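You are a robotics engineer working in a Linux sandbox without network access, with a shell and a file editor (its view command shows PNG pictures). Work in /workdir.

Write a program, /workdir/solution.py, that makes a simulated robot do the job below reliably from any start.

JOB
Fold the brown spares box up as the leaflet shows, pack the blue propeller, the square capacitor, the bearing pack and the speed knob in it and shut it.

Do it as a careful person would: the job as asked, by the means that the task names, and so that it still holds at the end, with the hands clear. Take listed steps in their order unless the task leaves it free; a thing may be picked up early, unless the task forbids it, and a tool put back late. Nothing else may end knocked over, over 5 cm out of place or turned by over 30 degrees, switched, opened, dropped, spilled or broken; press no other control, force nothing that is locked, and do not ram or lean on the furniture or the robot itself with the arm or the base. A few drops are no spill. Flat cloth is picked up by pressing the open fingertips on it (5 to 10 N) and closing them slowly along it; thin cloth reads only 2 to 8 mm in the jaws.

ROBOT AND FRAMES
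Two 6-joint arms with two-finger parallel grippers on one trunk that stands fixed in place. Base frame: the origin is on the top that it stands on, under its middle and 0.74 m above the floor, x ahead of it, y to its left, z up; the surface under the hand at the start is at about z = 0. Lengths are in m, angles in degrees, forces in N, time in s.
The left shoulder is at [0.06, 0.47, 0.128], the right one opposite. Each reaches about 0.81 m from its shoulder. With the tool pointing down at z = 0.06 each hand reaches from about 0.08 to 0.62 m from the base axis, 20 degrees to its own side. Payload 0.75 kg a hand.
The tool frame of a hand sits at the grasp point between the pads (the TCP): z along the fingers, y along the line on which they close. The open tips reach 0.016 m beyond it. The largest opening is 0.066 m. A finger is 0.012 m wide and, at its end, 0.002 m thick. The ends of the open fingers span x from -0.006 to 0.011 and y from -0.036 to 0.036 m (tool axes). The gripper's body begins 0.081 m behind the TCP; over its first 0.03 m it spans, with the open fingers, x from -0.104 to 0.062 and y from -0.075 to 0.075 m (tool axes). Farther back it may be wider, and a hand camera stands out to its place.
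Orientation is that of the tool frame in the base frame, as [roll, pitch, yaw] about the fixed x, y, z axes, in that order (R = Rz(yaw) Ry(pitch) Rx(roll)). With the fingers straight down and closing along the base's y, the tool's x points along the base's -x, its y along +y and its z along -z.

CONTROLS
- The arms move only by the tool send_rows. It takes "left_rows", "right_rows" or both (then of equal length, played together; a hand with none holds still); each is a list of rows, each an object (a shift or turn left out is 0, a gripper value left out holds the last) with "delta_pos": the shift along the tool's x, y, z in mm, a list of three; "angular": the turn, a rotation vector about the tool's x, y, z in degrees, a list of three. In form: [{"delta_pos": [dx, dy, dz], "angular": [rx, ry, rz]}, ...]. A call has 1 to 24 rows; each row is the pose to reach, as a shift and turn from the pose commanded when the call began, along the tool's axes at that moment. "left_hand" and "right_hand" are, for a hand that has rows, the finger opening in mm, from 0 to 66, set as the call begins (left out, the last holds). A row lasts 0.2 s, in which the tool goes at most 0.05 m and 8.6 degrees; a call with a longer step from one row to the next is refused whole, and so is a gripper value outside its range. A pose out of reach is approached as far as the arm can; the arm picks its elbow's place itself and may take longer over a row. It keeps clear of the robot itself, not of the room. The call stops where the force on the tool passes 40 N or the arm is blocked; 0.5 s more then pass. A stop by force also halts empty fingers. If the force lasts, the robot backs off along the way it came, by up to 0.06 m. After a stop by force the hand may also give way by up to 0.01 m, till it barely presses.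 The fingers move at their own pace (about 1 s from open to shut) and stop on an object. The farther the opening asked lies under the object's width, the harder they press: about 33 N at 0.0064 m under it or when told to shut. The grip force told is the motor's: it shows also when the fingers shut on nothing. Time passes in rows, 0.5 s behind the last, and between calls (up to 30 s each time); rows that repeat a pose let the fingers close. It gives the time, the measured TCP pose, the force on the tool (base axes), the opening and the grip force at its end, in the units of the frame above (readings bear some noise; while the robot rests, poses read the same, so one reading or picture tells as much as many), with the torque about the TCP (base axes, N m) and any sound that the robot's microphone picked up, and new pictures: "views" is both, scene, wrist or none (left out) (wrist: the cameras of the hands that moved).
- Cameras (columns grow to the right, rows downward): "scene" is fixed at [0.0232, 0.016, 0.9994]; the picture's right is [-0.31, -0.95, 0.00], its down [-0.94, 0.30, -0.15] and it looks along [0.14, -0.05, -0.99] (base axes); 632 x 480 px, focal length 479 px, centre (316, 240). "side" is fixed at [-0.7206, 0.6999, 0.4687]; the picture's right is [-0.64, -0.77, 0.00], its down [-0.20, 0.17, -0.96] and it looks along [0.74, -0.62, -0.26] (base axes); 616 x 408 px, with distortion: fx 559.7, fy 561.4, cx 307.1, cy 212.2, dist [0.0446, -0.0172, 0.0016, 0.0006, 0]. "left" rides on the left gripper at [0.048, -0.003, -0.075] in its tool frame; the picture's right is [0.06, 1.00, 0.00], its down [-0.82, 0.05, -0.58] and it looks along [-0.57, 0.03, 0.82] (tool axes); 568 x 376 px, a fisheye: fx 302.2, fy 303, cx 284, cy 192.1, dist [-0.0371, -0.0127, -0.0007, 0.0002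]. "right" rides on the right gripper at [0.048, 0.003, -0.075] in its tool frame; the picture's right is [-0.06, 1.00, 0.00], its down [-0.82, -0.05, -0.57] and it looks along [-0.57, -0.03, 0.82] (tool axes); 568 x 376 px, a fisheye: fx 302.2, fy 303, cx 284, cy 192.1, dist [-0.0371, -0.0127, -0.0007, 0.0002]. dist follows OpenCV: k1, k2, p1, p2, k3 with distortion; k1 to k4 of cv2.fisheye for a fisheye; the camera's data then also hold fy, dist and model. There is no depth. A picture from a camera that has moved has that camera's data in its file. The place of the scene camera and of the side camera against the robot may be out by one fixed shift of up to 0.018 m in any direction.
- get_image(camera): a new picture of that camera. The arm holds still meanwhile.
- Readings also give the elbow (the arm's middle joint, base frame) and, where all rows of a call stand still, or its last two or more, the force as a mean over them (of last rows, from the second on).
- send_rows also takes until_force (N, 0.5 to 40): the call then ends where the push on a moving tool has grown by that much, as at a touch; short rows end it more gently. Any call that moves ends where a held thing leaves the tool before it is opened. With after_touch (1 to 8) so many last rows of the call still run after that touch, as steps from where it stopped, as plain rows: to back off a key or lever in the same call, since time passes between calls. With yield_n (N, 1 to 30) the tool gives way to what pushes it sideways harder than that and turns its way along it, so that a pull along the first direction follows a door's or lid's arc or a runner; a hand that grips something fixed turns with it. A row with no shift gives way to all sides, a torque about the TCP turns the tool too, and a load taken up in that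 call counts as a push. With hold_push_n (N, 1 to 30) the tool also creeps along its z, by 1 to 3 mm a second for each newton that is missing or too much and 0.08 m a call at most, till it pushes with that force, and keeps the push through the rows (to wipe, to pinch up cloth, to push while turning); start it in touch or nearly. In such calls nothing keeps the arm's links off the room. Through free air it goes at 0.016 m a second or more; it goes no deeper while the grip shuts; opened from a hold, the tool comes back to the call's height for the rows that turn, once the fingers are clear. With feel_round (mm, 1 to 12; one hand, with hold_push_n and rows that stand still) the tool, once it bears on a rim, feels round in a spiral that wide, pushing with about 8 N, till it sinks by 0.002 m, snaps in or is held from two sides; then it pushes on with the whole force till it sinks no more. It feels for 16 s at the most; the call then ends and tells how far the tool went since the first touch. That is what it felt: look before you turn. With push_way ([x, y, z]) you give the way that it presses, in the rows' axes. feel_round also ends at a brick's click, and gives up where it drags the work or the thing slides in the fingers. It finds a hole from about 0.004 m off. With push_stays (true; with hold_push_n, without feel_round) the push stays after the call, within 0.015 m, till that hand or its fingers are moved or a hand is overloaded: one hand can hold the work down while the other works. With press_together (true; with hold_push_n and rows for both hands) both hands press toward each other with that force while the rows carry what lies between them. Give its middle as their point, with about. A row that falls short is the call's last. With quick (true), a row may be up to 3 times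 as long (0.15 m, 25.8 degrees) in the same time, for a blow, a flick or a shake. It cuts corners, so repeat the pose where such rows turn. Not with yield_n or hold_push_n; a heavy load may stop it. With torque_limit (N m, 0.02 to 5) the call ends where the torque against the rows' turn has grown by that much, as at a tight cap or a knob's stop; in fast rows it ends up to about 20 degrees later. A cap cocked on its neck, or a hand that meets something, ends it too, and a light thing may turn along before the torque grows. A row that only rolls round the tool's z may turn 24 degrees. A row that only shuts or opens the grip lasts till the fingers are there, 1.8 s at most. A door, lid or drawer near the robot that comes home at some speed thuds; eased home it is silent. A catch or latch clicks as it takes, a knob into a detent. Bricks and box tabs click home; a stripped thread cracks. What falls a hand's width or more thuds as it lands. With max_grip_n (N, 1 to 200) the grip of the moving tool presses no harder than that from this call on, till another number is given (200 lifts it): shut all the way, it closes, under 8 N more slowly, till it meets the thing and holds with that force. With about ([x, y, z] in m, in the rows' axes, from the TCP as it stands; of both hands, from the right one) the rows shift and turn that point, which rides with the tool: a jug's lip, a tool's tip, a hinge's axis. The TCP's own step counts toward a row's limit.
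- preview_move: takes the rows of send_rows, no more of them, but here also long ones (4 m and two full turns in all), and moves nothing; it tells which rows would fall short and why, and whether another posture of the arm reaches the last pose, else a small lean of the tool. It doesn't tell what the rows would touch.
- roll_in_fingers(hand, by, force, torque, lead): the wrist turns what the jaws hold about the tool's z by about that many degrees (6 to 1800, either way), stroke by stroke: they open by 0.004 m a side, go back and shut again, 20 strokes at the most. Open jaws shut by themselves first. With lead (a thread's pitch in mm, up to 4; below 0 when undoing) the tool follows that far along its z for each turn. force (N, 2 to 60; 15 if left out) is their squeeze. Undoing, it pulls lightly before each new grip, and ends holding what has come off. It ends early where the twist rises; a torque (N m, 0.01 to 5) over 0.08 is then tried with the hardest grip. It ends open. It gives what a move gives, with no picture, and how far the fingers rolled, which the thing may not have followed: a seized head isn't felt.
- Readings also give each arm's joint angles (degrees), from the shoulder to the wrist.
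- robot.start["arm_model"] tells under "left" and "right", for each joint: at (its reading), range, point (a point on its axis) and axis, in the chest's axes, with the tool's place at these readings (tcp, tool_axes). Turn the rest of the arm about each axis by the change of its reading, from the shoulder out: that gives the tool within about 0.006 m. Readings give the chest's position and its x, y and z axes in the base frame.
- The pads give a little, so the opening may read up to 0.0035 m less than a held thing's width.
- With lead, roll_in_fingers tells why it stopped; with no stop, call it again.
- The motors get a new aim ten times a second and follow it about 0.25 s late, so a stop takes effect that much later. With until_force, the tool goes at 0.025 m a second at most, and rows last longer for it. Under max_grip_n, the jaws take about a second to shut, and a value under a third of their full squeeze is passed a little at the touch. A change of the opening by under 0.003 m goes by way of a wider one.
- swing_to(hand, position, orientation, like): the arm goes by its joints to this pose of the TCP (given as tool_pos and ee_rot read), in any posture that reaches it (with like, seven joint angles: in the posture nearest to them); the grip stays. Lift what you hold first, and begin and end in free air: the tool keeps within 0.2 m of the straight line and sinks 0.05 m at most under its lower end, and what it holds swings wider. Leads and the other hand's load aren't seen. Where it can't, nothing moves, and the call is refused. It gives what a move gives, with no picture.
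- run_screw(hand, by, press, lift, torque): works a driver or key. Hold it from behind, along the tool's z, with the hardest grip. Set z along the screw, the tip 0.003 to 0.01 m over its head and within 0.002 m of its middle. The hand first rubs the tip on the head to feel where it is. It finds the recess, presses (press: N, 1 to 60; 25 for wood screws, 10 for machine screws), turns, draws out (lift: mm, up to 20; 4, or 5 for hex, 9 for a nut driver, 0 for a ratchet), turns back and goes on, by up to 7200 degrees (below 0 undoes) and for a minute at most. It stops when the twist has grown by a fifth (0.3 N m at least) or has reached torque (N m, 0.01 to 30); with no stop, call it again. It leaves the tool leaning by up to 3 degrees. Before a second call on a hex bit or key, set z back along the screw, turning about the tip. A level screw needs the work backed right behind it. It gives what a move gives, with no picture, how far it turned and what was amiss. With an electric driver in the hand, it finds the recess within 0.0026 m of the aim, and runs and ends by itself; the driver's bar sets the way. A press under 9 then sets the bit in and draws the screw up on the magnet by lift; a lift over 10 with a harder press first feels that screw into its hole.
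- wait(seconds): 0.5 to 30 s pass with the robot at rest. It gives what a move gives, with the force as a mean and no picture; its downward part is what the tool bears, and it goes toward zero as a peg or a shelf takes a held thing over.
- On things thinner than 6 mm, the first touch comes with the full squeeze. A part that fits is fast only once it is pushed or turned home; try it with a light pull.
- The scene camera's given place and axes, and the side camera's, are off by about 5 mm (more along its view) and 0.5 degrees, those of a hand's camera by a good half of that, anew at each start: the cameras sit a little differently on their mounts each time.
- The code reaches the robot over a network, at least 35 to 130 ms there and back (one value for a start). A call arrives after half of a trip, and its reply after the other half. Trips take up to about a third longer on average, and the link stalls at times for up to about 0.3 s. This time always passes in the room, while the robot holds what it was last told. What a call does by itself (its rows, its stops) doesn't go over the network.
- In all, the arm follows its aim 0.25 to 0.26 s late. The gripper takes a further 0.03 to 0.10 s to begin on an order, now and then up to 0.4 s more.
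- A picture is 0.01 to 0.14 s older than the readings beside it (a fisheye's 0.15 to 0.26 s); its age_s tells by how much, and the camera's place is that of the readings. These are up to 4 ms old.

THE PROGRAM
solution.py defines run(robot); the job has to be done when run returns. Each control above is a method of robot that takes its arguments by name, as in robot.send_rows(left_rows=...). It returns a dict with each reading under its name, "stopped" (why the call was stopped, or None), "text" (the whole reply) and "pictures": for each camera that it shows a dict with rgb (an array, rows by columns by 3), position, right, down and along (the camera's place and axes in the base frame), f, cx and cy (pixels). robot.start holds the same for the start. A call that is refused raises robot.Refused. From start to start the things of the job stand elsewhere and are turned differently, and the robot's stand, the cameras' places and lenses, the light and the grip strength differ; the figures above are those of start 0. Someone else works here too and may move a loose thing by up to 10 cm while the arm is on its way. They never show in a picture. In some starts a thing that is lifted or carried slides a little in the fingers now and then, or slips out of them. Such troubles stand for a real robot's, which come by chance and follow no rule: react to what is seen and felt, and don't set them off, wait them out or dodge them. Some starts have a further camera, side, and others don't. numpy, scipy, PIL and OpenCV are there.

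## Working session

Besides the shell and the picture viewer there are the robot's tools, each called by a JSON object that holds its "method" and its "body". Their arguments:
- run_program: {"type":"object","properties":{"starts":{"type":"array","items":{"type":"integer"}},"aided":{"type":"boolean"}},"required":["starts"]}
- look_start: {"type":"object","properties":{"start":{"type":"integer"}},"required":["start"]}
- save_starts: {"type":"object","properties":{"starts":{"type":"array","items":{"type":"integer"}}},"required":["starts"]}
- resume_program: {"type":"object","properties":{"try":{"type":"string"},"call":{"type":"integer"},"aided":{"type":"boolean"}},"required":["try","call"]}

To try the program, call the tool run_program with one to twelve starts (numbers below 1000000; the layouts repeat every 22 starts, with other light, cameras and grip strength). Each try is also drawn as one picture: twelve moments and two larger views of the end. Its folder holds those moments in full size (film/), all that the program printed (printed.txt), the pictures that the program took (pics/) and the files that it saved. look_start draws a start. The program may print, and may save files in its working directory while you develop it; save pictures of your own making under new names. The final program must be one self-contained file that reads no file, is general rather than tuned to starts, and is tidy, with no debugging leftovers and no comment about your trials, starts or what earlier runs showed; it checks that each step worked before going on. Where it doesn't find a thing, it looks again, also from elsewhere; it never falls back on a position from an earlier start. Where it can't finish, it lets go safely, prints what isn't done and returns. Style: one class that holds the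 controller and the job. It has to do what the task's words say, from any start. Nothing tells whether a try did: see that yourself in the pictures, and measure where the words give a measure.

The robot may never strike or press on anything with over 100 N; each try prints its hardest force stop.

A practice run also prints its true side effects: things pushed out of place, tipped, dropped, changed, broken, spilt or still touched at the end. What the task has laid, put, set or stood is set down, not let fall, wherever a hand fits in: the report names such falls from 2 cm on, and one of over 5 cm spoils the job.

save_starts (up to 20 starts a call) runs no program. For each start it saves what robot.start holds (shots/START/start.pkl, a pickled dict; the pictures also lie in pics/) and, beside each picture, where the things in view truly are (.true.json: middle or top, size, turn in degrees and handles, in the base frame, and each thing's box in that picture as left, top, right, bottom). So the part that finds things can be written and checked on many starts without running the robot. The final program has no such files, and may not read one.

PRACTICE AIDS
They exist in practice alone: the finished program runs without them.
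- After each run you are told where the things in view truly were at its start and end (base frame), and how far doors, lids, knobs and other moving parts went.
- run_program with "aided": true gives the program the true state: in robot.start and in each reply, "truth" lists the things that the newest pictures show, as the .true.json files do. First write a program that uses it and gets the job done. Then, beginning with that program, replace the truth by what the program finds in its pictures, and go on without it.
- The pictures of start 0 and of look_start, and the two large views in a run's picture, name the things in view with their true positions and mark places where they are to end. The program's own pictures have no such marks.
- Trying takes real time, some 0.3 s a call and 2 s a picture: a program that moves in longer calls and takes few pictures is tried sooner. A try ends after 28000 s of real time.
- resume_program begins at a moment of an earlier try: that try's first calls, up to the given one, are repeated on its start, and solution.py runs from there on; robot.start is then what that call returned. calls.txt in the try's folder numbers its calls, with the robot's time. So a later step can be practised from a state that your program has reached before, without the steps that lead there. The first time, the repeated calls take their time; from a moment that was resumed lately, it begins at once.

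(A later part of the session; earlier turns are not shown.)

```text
Trying again, because the rolled front wall is not between the fingers.

start 148: the program ran to its end; ended at 1423 s after 890 calls; force stops 0; side effects: none; picture: runs/086_start148/film.png
truly, at the start (base frame, m): brown spares box middle [0.221, 0.089, 0.002], turned 26.0 degrees; blue propeller middle [0.028, -0.161, 0.01], turned -81.0 degrees; brown spares box inside top [0.22, 0.091, 0.003], turned 26.0 degrees; square capacitor middle [0.136, -0.086, 0.009], turned 145.0 degrees; bearing pack middle [0.288, -0.227, 0.009], turned -33.0 degrees; speed knob middle [0.154, -0.274, 0.009], turned -125.0 degrees; brown spares box right front ear middle [0.366, 0.044, 0.002], turned to -0.0 degrees (shut 90.0, open 0.0); brown spares box right side middle [0.32, 0.138, 0.002], turned to 0.0 degrees (shut 90.0, open 0.0); brown spares box front wall middle [0.267, -0.004, 0.002], turned to -0.0 degrees (shut 90.0, open 0.0); brown spares box wall top middle [0.279, -0.028, 0.002], turned to -0.0 degrees (shut 90.0, open 0.0); brown spares box inner wall middle [0.291, -0.052, 0.002], turned to 0.0 degrees (shut 90.0, open 0.0); brown spares box right back ear middle [0.275, 0.23, 0.002], turned to 0.0 degrees (shut 90.0, open 0.0); brown spares box left front ear middle [0.168, -0.054, 0.002], turned to -0.0 degrees (shut 90.0, open 0.0); brown spares box back wall middle [0.175, 0.182, 0.002], turned to -0.0 degrees (shut 90.0, open 0.0); brown spares box left side middle [0.122, 0.04, 0.002], turned to 0.0 degrees (shut 90.0, open 0.0); brown spares box left back ear middle [0.076, 0.132, 0.002], turned to 0.0 degrees (shut 90.0, open 0.0)
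truly, at the end (base frame, m): brown spares box middle [0.183, -0.03, 0.002], turned 2.0 degrees; blue propeller middle [0.148, -0.031, 0.013], turned -121.0 degrees; brown spares box inside top [0.183, -0.029, 0.003], turned 2.0 degrees; square capacitor middle [0.237, -0.053, 0.012], turned 0.0 degrees; bearing pack middle [0.23, -0.004, 0.012], turned -178.0 degrees; speed knob middle [0.184, -0.075, 0.012], turned -125.0 degrees; brown spares box wall top middle [0.185, -0.106, 0.05], turned to 90.6 degrees (shut 90.0, open 0.0); brown spares box right front ear middle [0.243, -0.105, 0.026], turned to 89.6 degrees (shut 90.0, open 0.0); brown spares box front wall middle [0.185, -0.11, 0.026], turned to 89.4 degrees (shut 90.0, open 0.0); brown spares box inner wall middle [0.185, -0.102, 0.026], turned to 88.5 degrees (shut 90.0, open 0.0); brown spares box lid flap middle [0.185, -0.098, 0.024], turned to 85.4 degrees (shut 90.0, open 0.0); brown spares box left front ear middle [0.128, -0.108, 0.026], turned to 89.6 degrees (shut 90.0, open 0.0); brown spares box right back ear middle [0.241, 0.046, 0.026], turned to 91.9 degrees (shut 90.0, open 0.0); brown spares box back wall middle [0.181, 0.05, 0.026], turned to 87.8 degrees (shut 90.0, open 0.0)
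truly, parts that move: brown spares box right front ear turns from 90 (shut) to 0 (open) degrees: -0 at the start, -10.8 to 158.8 on the way, 89.6 at the end; brown spares box right side turns from 90 (shut) to 0 (open) degrees: 0 at the start, 0 to 139.7 on the way, 89.8 at the end; brown spares box front wall turns from 90 (shut) to 0 (open) degrees: -0 at the start, -0.1 to 90.4 on the way, 89.4 at the end; brown spares box wall top turns from 90 (shut) to 0 (open) degrees: -0 at the start, -0.1 to 98.1 on the way, 90.6 at the end; brown spares box inner wall turns from 90 (shut) to 0 (open) degrees: 0 at the start, 0 to 109.7 on the way, 88.5 at the end; brown spares box right back ear turns from 90 (shut) to 0 (open) degrees: 0 at the start, -10.8 to 157.7 on the way, 91.9 at the end; brown spares box left front ear turns from 90 (shut) to 0 (open) degrees: -0 at the start, -11.6 to 158.5 on the way, 89.6 at the end; brown spares box back wall turns from 90 (shut) to 0 (open) degrees: -0 at the start, -0.5 to 90.7 on the way, 87.8 at the end

start 149: the program ran to its end; ended at 1435 s after 885 calls; force stops 0; side effects: none; picture: runs/086_start149/film.png
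truly, at the start (base frame, m): brown spares box middle [0.211, -0.104, 0.002], turned 172.0 degrees; blue propeller middle [0.131, 0.176, 0.01], turned -124.0 degrees; brown spares box inside top [0.211, -0.106, 0.003], turned 172.0 degrees; square capacitor middle [0.067, 0.334, 0.009], turned 177.0 degrees; bearing pack middle [0.029, 0.096, 0.009], turned -82.0 degrees; speed knob middle [0.234, 0.317, 0.009], turned 130.0 degrees; brown spares box left lid wing middle [0.283, -0.32, 0.002], turned to 0.0 degrees (shut 90.0, open 0.0); brown spares box lid flap middle [0.172, -0.397, 0.002], turned to 0.0 degrees (shut 90.0, open 0.0); brown spares box left back ear middle [0.307, -0.221, 0.002], turned to 0.0 degrees (shut 90.0, open 0.0); brown spares box lid middle [0.184, -0.304, 0.002], turned to 0.0 degrees (shut 90.0, open 0.0); leaflet middle [0.491, -0.162, 0.133], turned -87.0 degrees; marker pen middle [0.48, 0.35, 0.009], turned -78.0 degrees; brown spares box back wall middle [0.197, -0.207, 0.002], turned to -0.0 degrees (shut 90.0, open 0.0); desk calendar middle [0.56, 0.21, 0.065], turned -98.0 degrees; brown spares box right lid wing middle [0.084, -0.294, 0.002], turned to 0.0 degrees (shut 90.0, open 0.0); brown spares box left side middle [0.321, -0.119, 0.002], turned to 0.0 degrees (shut 90.0, open 0.0)
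truly, at the end (base frame, m): brown spares box middle [0.179, 0.029, 0.002], turned 178.0 degrees; blue propeller middle [0.152, 0.024, 0.013], turned -8.0 degrees; brown spares box inside top [0.179, 0.027, 0.003], turned 178.0 degrees; square capacitor middle [0.235, 0.05, 0.012], turned -2.0 degrees; bearing pack middle [0.231, 0.001, 0.012], turned -2.0 degrees; speed knob middle [0.183, 0.072, 0.012], turned 129.0 degrees; marker pen middle [0.48, 0.35, 0.009], turned -78.0 degrees; brown spares box wall top middle [0.182, 0.105, 0.05], turned to 90.8 degrees (shut 90.0, open 0.0); leaflet middle [0.491, -0.162, 0.133], turned -87.0 degrees; brown spares box left front ear middle [0.239, 0.103, 0.026], turned to 89.6 degrees (shut 90.0, open 0.0); brown spares box front wall middle [0.182, 0.108, 0.026], turned to 89.4 degrees (shut 90.0, open 0.0); brown spares box inner wall middle [0.182, 0.101, 0.026], turned to 88.4 degrees (shut 90.0, open 0.0); brown spares box lid flap middle [0.181, 0.096, 0.023], turned to 85.0 degrees (shut 90.0, open 0.0); desk calendar middle [0.56, 0.21, 0.065], turned -98.0 degrees; brown spares box right front ear middle [0.124, 0.106, 0.026], turned to 89.6 degrees (shut 90.0, open 0.0); brown spares box left back ear middle [0.237, -0.048, 0.026], turned to 92.1 degrees (shut 90.0, open 0.0)
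truly, parts that move: brown spares box left lid wing turns from 90 (shut) to 0 (open) degrees: 0 at the start, -0.5 to 153.3 on the way, 90.9 at the end; brown spares box lid flap turns from 90 (shut) to 0 (open) degrees: 0 at the start, -16.6 to 131.6 on the way, 85 at the end; brown spares box left back ear turns from 90 (shut) to 0 (open) degrees: 0 at the start, -9.7 to 157.6 on the way, 92.1 at the end; brown spares box lid turns from 90 (shut) to 0 (open) degrees: 0 at the start, -2.8 to 94.7 on the way, 94.7 at the end; brown spares box back wall turns from 90 (shut) to 0 (open) degrees: -0 at the start, -0.5 to 90.7 on the way, 87.8 at the end; brown spares box right lid wing turns from 90 (shut) to 0 (open) degrees: 0 at the start, 0 to 154.3 on the way, 91.6 at the end; brown spares box left side turns from 90 (shut) to 0 (open) degrees: 0 at the start, 0 to 139.2 on the way, 89.8 at the end; brown spares box right back ear turns from 90 (shut) to 0 (open) degrees: 0 at the start, -12.4 to 158.7 on the way, 92.1 at the end

start 150: the program ran to its end; ended at 1504 s after 942 calls; force stops 0; side effects: none; picture: runs/086_start150/film.png
truly, at the start (base frame, m): brown spares box middle [0.197, -0.14, 0.002], turned -176.0 degrees; blue propeller middle [0.22, 0.189, 0.01], turned -61.0 degrees; brown spares box inside top [0.197, -0.142, 0.003], turned -176.0 degrees; square capacitor middle [0.107, 0.121, 0.009], turned 43.0 degrees; bearing pack middle [0.068, 0.35, 0.009], turned -5.0 degrees; speed knob middle [0.335, 0.11, 0.009], turned 97.0 degrees; brown spares box left front ear middle [0.299, -0.027, 0.002], turned to -0.0 degrees (shut 90.0, open 0.0); brown spares box front wall middle [0.189, -0.037, 0.002],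 turned to -0.0 degrees (shut 90.0, open 0.0); brown spares box wall top middle [0.187, -0.01, 0.002], turned to -0.0 degrees (shut 90.0, open 0.0); brown spares box left side middle [0.308, -0.132, 0.002], turned to 0.0 degrees (shut 90.0, open 0.0); brown spares box inner wall middle [0.185, 0.017, 0.002], turned to 0.0 degrees (shut 90.0, open 0.0); leaflet middle [0.442, -0.191, 0.133], turned -86.0 degrees; brown spares box right front ear middle [0.079, -0.044, 0.002], turned to -0.0 degrees (shut 90.0, open 0.0); brown spares box left back ear middle [0.315, -0.234, 0.002], turned to 0.0 degrees (shut 90.0, open 0.0); brown spares box back wall middle [0.205, -0.243, 0.002], turned to -0.0 degrees (shut 90.0, open 0.0); brown spares box right side middle [0.087, -0.149, 0.002], turned to 0.0 degrees (shut 90.0, open 0.0)
truly, at the end (base frame, m): brown spares box middle [0.187, 0.031, 0.002], turned 178.0 degrees; blue propeller middle [0.158, 0.024, 0.013], turned -1.0 degrees; brown spares box inside top [0.187, 0.029, 0.003], turned 178.0 degrees; square capacitor middle [0.243, 0.051, 0.012], turned 177.0 degrees; bearing pack middle [0.235, 0.002, 0.012], turned -3.0 degrees; speed knob middle [0.19, 0.074, 0.012], turned 95.0 degrees; leaflet middle [0.443, -0.191, 0.133], turned -86.0 degrees; marker pen middle [0.53, 0.4, 0.009], turned -78.0 degrees; brown spares box wall top middle [0.19, 0.107, 0.05], turned to 91.0 degrees (shut 90.0, open 0.0); brown spares box left front ear middle [0.247, 0.104, 0.026], turned to 89.6 degrees (shut 90.0, open 0.0); brown spares box front wall middle [0.19, 0.11, 0.026], turned to 89.4 degrees (shut 90.0, open 0.0); brown spares box inner wall middle [0.19, 0.103, 0.026], turned to 88.2 degrees (shut 90.0, open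 0.0); brown spares box lid flap middle [0.189, 0.098, 0.024], turned to 85.0 degrees (shut 90.0, open 0.0); desk calendar middle [0.61, 0.26, 0.065], turned -98.0 degrees; brown spares box left back ear middle [0.243, -0.047, 0.026], turned to 89.9 degrees (shut 90.0, open 0.0); brown spares box back wall middle [0.184, -0.049, 0.026], turned to 87.6 degrees (shut 90.0, open 0.0)
truly, parts that move: brown spares box left front ear turns from 90 (shut) to 0 (open) degrees: -0 at the start, -9.4 to 159.3 on the way, 89.6 at the end; brown spares box front wall turns from 90 (shut) to 0 (open) degrees: -0 at the start, -0.1 to 90.6 on the way, 89.4 at the end; brown spares box wall top turns from 90 (shut) to 0 (open) degrees: -0 at the start, -0.1 to 98.8 on the way, 91 at the end; brown spares box left side turns from 90 (shut) to 0 (open) degrees: 0 at the start, 0 to 139.1 on the way, 89.7 at the end; brown spares box inner wall turns from 90 (shut) to 0 (open) degrees: 0 at the start, 0 to 110.3 on the way, 88.2 at the end; brown spares box right front ear turns from 90 (shut) to 0 (open) degrees: -0 at the start, -13.3 to 158.9 on the way, 89.6 at the end; brown spares box left back ear turns from 90 (shut) to 0 (open) degrees: 0 at the start, -9.4 to 153.8 on the way, 89.9 at the end; brown spares box back wall turns from 90 (shut) to 0 (open) degrees: -0 at the start, -0.6 to 90.7 on the way, 87.6 at the end

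start 151: the program ran to its end; ended at 1620 s after 1031 calls; force stops 3, the hardest at 47 N; side effects: none; picture: runs/086_start151/film.png
truly, at the start (base frame, m): brown spares box middle [0.171, -0.1, 0.002], turned 157.0 degrees; blue propeller middle [0.342, 0.261, 0.01], turned 103.0 degrees; brown spares box inside top [0.171, -0.101, 0.003], turned 157.0 degrees; square capacitor middle [0.369, 0.151, 0.009], turned -81.0 degrees; bearing pack middle [0.066, 0.211, 0.009], turned -20.0 degrees; speed knob middle [0.152, 0.255, 0.009], turned 121.0 degrees; brown spares box left front ear middle [0.315, -0.047, 0.002], turned to -0.0 degrees (shut 90.0, open 0.0); brown spares box wall top middle [0.224, 0.02, 0.002], turned to -0.0 degrees (shut 90.0, open 0.0); brown spares box inner wall middle [0.234, 0.045, 0.002], turned to 0.0 degrees (shut 90.0, open 0.0); brown spares box front wall middle [0.213, -0.005, 0.002], turned to -0.0 degrees (shut 90.0, open 0.0); leaflet middle [0.461, -0.124, 0.133], turned -97.0 degrees; brown spares box left side middle [0.273, -0.144, 0.002], turned to 0.0 degrees (shut 90.0, open 0.0); brown spares box right front ear middle [0.112, 0.041, 0.002], turned to -0.0 degrees (shut 90.0, open 0.0); brown spares box right side middle [0.07, -0.055, 0.002], turned to 0.0 degrees (shut 90.0, open 0.0); brown spares box left back ear middle [0.232, -0.238, 0.002], turned to 0.0 degrees (shut 90.0, open 0.0); brown spares box back wall middle [0.13, -0.194, 0.002], turned to -0.0 degrees (shut 90.0, open 0.0)
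truly, at the end (base frame, m): brown spares box middle [0.199, 0.054, 0.002], turned -174.0 degrees; blue propeller middle [0.164, 0.046, 0.013], turned -118.0 degrees; brown spares box inside top [0.2, 0.053, 0.003], turned -174.0 degrees; square capacitor middle [0.251, 0.084, 0.012], turned 8.0 degrees; bearing pack middle [0.253, 0.033, 0.012], turned 4.0 degrees; speed knob middle [0.196, 0.1, 0.012], turned 127.0 degrees; brown spares box lid middle [0.21, -0.044, 0.112], turned to 46.5 degrees (shut 90.0, open 0.0); brown spares box lid flap middle [0.207, -0.015, 0.188], turned to 75.9 degrees (shut 90.0, open 0.0); brown spares box right lid wing middle [0.125, -0.035, 0.113], turned to 85.7 degrees (shut 90.0, open 0.0); brown spares box left lid wing middle [0.291, -0.017, 0.113], turned to 85.7 degrees (shut 90.0, open 0.0); brown spares box wall top middle [0.191, 0.13, 0.049], turned to 93.8 degrees (shut 90.0, open 0.0); brown spares box front wall middle [0.191, 0.133, 0.026], turned to 89.4 degrees (shut 90.0, open 0.0); brown spares box inner wall middle [0.192, 0.126, 0.025], turned to 85.4 degrees (shut 90.0, open 0.0); brown spares box left front ear middle [0.248, 0.136, 0.026], turned to 89.6 degrees (shut 90.0, open 0.0); brown spares box back wall middle [0.21, -0.039, 0.02], turned to 51.2 degrees (shut 90.0, open 0.0); brown spares box right front ear middle [0.134, 0.124, 0.026], turned to 89.6 degrees (shut 90.0, open 0.0)
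truly, parts that move: brown spares box left front ear turns from 90 (shut) to 0 (open) degrees: -0 at the start, -9.5 to 158.7 on the way, 89.6 at the end; brown spares box wall top turns from 90 (shut) to 0 (open) degrees: -0 at the start, -0.2 to 98.8 on the way, 93.8 at the end; brown spares box inner wall turns from 90 (shut) to 0 (open) degrees: 0 at the start, 0 to 110.9 on the way, 85.4 at the end; brown spares box front wall turns from 90 (shut) to 0 (open) degrees: -0 at the start, -0.1 to 90.8 on the way, 89.4 at the end; brown spares box left side turns from 90 (shut) to 0 (open) degrees: 0 at the start, 0 to 139.1 on the way, 89.7 at the end; brown spares box right front ear turns from 90 (shut) to 0 (open) degrees: -0 at the start, -11.8 to 159.1 on the way, 89.6 at the end; brown spares box right side turns from 90 (shut) to 0 (open) degrees: 0 at the start, 0 to 140.2 on the way, 89.7 at the end; brown spares box left back ear turns from 90 (shut) to 0 (open) degrees: 0 at the start, -9.5 to 156.9 on the way, 93.3 at the end
Trying again, because the ear has slipped out.
Trying again, because the rolled front wall is not between the fingers.
Trying again, because the lid does not go down.
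Trying again, because stopped in row 5 (right hand): the force on the tool passed its limit at 44 N (the readings are from after the stop); the commanded pose is now the measured one.
Trying again, because stopped in row 5 (right hand): the force on the tool passed its limit at 47 N (the readings are from after the stop); the commanded pose is now the measured one.
Trying again, because stopped in row 5 (right hand): the force on the tool passed its limit at 44 N (the readings are from after the stop); the commanded pose is now the measured one.
Stopped, because the lid does not stay shut. Not done: shut the lid; take the hands away.

start 152: the program ran to its end; ended at 1472 s after 911 calls; force stops 0; side effects: none; picture: runs/086_start152/film.png
truly, at the start (base frame, m): brown spares box middle [0.185, -0.105, 0.002], turned -177.0 degrees; blue propeller middle [0.222, 0.179, 0.01], turned -109.0 degrees; brown spares box inside top [0.185, -0.107, 0.003], turned -177.0 degrees; square capacitor middle [0.106, 0.199, 0.009], turned -108.0 degrees; bearing pack middle [0.047, 0.314, 0.009], turned 74.0 degrees; speed knob middle [0.389, 0.176, 0.009], turned 27.0 degrees; leaflet middle [0.489, -0.1, 0.133], turned -79.0 degrees; brown spares box left front ear middle [0.291, 0.005, 0.002], turned to -0.0 degrees (shut 90.0, open 0.0); brown spares box left side middle [0.296, -0.1, 0.002], turned to 0.0 degrees (shut 90.0, open 0.0); brown spares box front wall middle [0.181, -0.002, 0.002], turned to -0.0 degrees (shut 90.0, open 0.0); brown spares box left back ear middle [0.3, -0.203, 0.002], turned to 0.0 degrees (shut 90.0, open 0.0); brown spares box wall top middle [0.179, 0.026, 0.002], turned to -0.0 degrees (shut 90.0,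 open 0.0); brown spares box inner wall middle [0.178, 0.052, 0.002], turned to 0.0 degrees (shut 90.0, open 0.0); brown spares box back wall middle [0.19, -0.208, 0.002], turned to -0.0 degrees (shut 90.0, open 0.0); brown spares box left lid wing middle [0.294, -0.305, 0.002], turned to 0.0 degrees (shut 90.0, open 0.0); brown spares box right front ear middle [0.07, -0.005, 0.002], turned to -0.0 degrees (shut 90.0, open 0.0)
truly, at the end (base frame, m): brown spares box middle [0.181, 0.029, 0.002], turned 178.0 degrees; blue propeller middle [0.152, 0.024, 0.013], turned -6.0 degrees; brown spares box inside top [0.181, 0.028, 0.003], turned 178.0 degrees; square capacitor middle [0.238, 0.051, 0.012], turned -2.0 degrees; bearing pack middle [0.233, 0.002, 0.012], turned 178.0 degrees; speed knob middle [0.183, 0.074, 0.012], turned 25.0 degrees; marker pen middle [0.53, 0.35, 0.009], turned -78.0 degrees; brown spares box wall top middle [0.183, 0.105, 0.05], turned to 89.9 degrees (shut 90.0, open 0.0); brown spares box left front ear middle [0.241, 0.103, 0.026], turned to 89.6 degrees (shut 90.0, open 0.0); brown spares box front wall middle [0.183, 0.109, 0.026], turned to 89.4 degrees (shut 90.0, open 0.0); brown spares box inner wall middle [0.183, 0.101, 0.026], turned to 89.3 degrees (shut 90.0, open 0.0); brown spares box lid flap middle [0.183, 0.097, 0.023], turned to 85.1 degrees (shut 90.0, open 0.0); brown spares box right front ear middle [0.126, 0.107, 0.026], turned to 89.6 degrees (shut 90.0, open 0.0); leaflet middle [0.489, -0.1, 0.133], turned -79.0 degrees; brown spares box left back ear middle [0.238, -0.047, 0.026], turned to 92.4 degrees (shut 90.0, open 0.0); brown spares box back wall middle [0.179, -0.051, 0.026], turned to 87.9 degrees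 (shut 90.0, open 0.0)
truly, parts that move: brown spares box left front ear turns from 90 (shut) to 0 (open) degrees: -0 at the start, -8.4 to 158.6 on the way, 89.6 at the end; brown spares box left side turns from 90 (shut) to 0 (open) degrees: 0 at the start, 0 to 138.6 on the way, 89.8 at the end; brown spares box front wall turns from 90 (shut) to 0 (open) degrees: -0 at the start, -0.1 to 90.8 on the way, 89.4 at the end; brown spares box left back ear turns from 90 (shut) to 0 (open) degrees: 0 at the start, -8.4 to 156.5 on the way, 92.4 at the end; brown spares box wall top turns from 90 (shut) to 0 (open) degrees: -0 at the start, -0.1 to 98.8 on the way, 89.9 at the end; brown spares box inner wall turns from 90 (shut) to 0 (open) degrees: 0 at the start, 0 to 110.7 on the way, 89.3 at the end; brown spares box back wall turns from 90 (shut) to 0 (open) degrees: -0 at the start, -0.5 to 90.7 on the way, 87.9 at the end; brown spares box left lid wing turns from 90 (shut) to 0 (open) degrees: 0 at the start, -1.2 to 151.7 on the way, 89.9 at the end
Trying again, because the ear has slipped out.

start 153: the program ran to its end; ended at 1583 s after 988 calls; force stops 0; side effects: none; picture: runs/086_start153/film.png
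truly, at the start (base frame, m): brown spares box middle [0.194, -0.021, 0.002], turned -19.0 degrees; blue propeller middle [0.012, -0.221, 0.01], turned 125.0 degrees; brown spares box inside top [0.194, -0.019, 0.003], turned -19.0 degrees; square capacitor middle [0.244, -0.341, 0.009], turned -175.0 degrees; bearing pack middle [0.167, -0.274, 0.009], turned -5.0 degrees; speed knob middle [0.104, -0.336, 0.009], turned -83.0 degrees; brown spares box lid flap middle [0.288, 0.258, 0.002], turned to 0.0 degrees (shut 90.0, open 0.0); brown spares box right front ear middle [0.264, -0.156, 0.002], turned to -0.0 degrees (shut 90.0, open 0.0); brown spares box lid middle [0.258, 0.17, 0.002], turned to 0.0 degrees (shut 90.0, open 0.0); brown spares box right lid wing middle [0.354, 0.14, 0.002], turned to 0.0 degrees (shut 90.0, open 0.0); brown spares box left lid wing middle [0.164, 0.205, 0.002], turned to 0.0 degrees (shut 90.0, open 0.0); brown spares box inner wall middle [0.143, -0.17, 0.002], turned to 0.0 degrees (shut 90.0, open 0.0)
truly, at the end (base frame, m): brown spares box middle [0.179, -0.03, 0.002], turned 3.0 degrees; blue propeller middle [0.149, -0.025, 0.013], turned 117.0 degrees; brown spares box inside top [0.179, -0.028, 0.003], turned 3.0 degrees; square capacitor middle [0.235, -0.049, 0.012], turned -177.0 degrees; bearing pack middle [0.229, -0.001, 0.012], turned -178.0 degrees; speed knob middle [0.182, -0.074, 0.012], turned -80.0 degrees; brown spares box wall top middle [0.183, -0.106, 0.05], turned to 90.8 degrees (shut 90.0, open 0.0); brown spares box right front ear middle [0.24, -0.103, 0.026], turned to 89.6 degrees (shut 90.0, open 0.0); brown spares box front wall middle [0.183, -0.109, 0.026], turned to 89.4 degrees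 (shut 90.0, open 0.0); brown spares box inner wall middle [0.183, -0.102, 0.026], turned to 88.3 degrees (shut 90.0, open 0.0); brown spares box lid flap middle [0.182, -0.097, 0.023], turned to 84.7 degrees (shut 90.0, open 0.0); brown spares box left front ear middle [0.125, -0.108, 0.026], turned to 89.6 degrees (shut 90.0, open 0.0); brown spares box right back ear middle [0.236, 0.049, 0.026], turned to 89.9 degrees (shut 90.0, open 0.0); brown spares box back wall middle [0.176, 0.05, 0.026], turned to 87.6 degrees (shut 90.0, open 0.0)
truly, parts that move: brown spares box lid flap turns from 90 (shut) to 0 (open) degrees: 0 at the start, -17.3 to 129.8 on the way, 84.7 at the end; brown spares box right front ear turns from 90 (shut) to 0 (open) degrees: -0 at the start, -7.4 to 159.5 on the way, 89.6 at the end; brown spares box lid turns from 90 (shut) to 0 (open) degrees: 0 at the start, -3.1 to 95 on the way, 95 at the end; brown spares box right lid wing turns from 90 (shut) to 0 (open) degrees: 0 at the start, 0 to 153.7 on the way, 91 at the end; brown spares box left lid wing turns from 90 (shut) to 0 (open) degrees: 0 at the start, 0 to 155.2 on the way, 91.9 at the end; brown spares box inner wall turns from 90 (shut) to 0 (open) degrees: 0 at the start, 0 to 110 on the way, 88.3 at the end; brown spares box left back ear turns from 90 (shut) to 0 (open) degrees: 0 at the start, -12.2 to 158.8 on the way, 89.8 at the end; brown spares box back wall turns from 90 (shut) to 0 (open) degrees: -0 at the start, -0.4 to 90.7 on the way, 87.6 at the end
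Trying again, because the ear has slipped out.
Trying again, because the blue propeller is not between the fingers.
```

```bash
cd /workdir && ls runs/086_start151 && cat runs/086_start151/printed.txt && ls runs/086_start151/pics | tail -50
```

```text
calls.txt
film
film.png
pics
printed.txt
solution.py
Trying again, because the ear has slipped out.
Trying again, because the rolled front wall is not between the fingers.
Trying again, because the lid does not go down.
Trying again, because stopped in row 5 (right hand): the force on the tool passed its limit at 44 N (the readings are from after the stop); the commanded pose is now the measured one.
Trying again, because stopped in row 5 (right hand): the force on the tool passed its limit at 47 N (the readings are from after the stop); the commanded pose is now the measured one.
Trying again, because stopped in row 5 (right hand): the force on the tool passed its limit at 44 N (the readings are from after the stop); the commanded pose is now the measured one.
Stopped, because the lid does not stay shut. Not done: shut the lid; take the hands away.
811_left.json
811_left.png
833_left.json
833_left.png
838_left.json
838_left.png
839_scene.json
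839_scene.png
842_left.json
842_left.png
845_left.json
845_left.png
867_left.json
867_left.png
872_left.json
872_left.png
873_scene.json
873_scene.png
876_left.json
876_left.png
879_left.json
879_left.png
901_left.json
901_left.png
906_left.json
906_left.png
907_scene.json
907_scene.png
910_left.json
910_left.png
913_left.json
913_left.png
935_left.json
935_left.png
942_left.json
942_left.png
943_scene.json
943_scene.png
977_left.json
977_left.png
978_scene.json
978_scene.png
982_right.json
982_right.png
983_scene.json
983_scene.png
990_left.json
990_left.png
991_scene.json
991_scene.png
```

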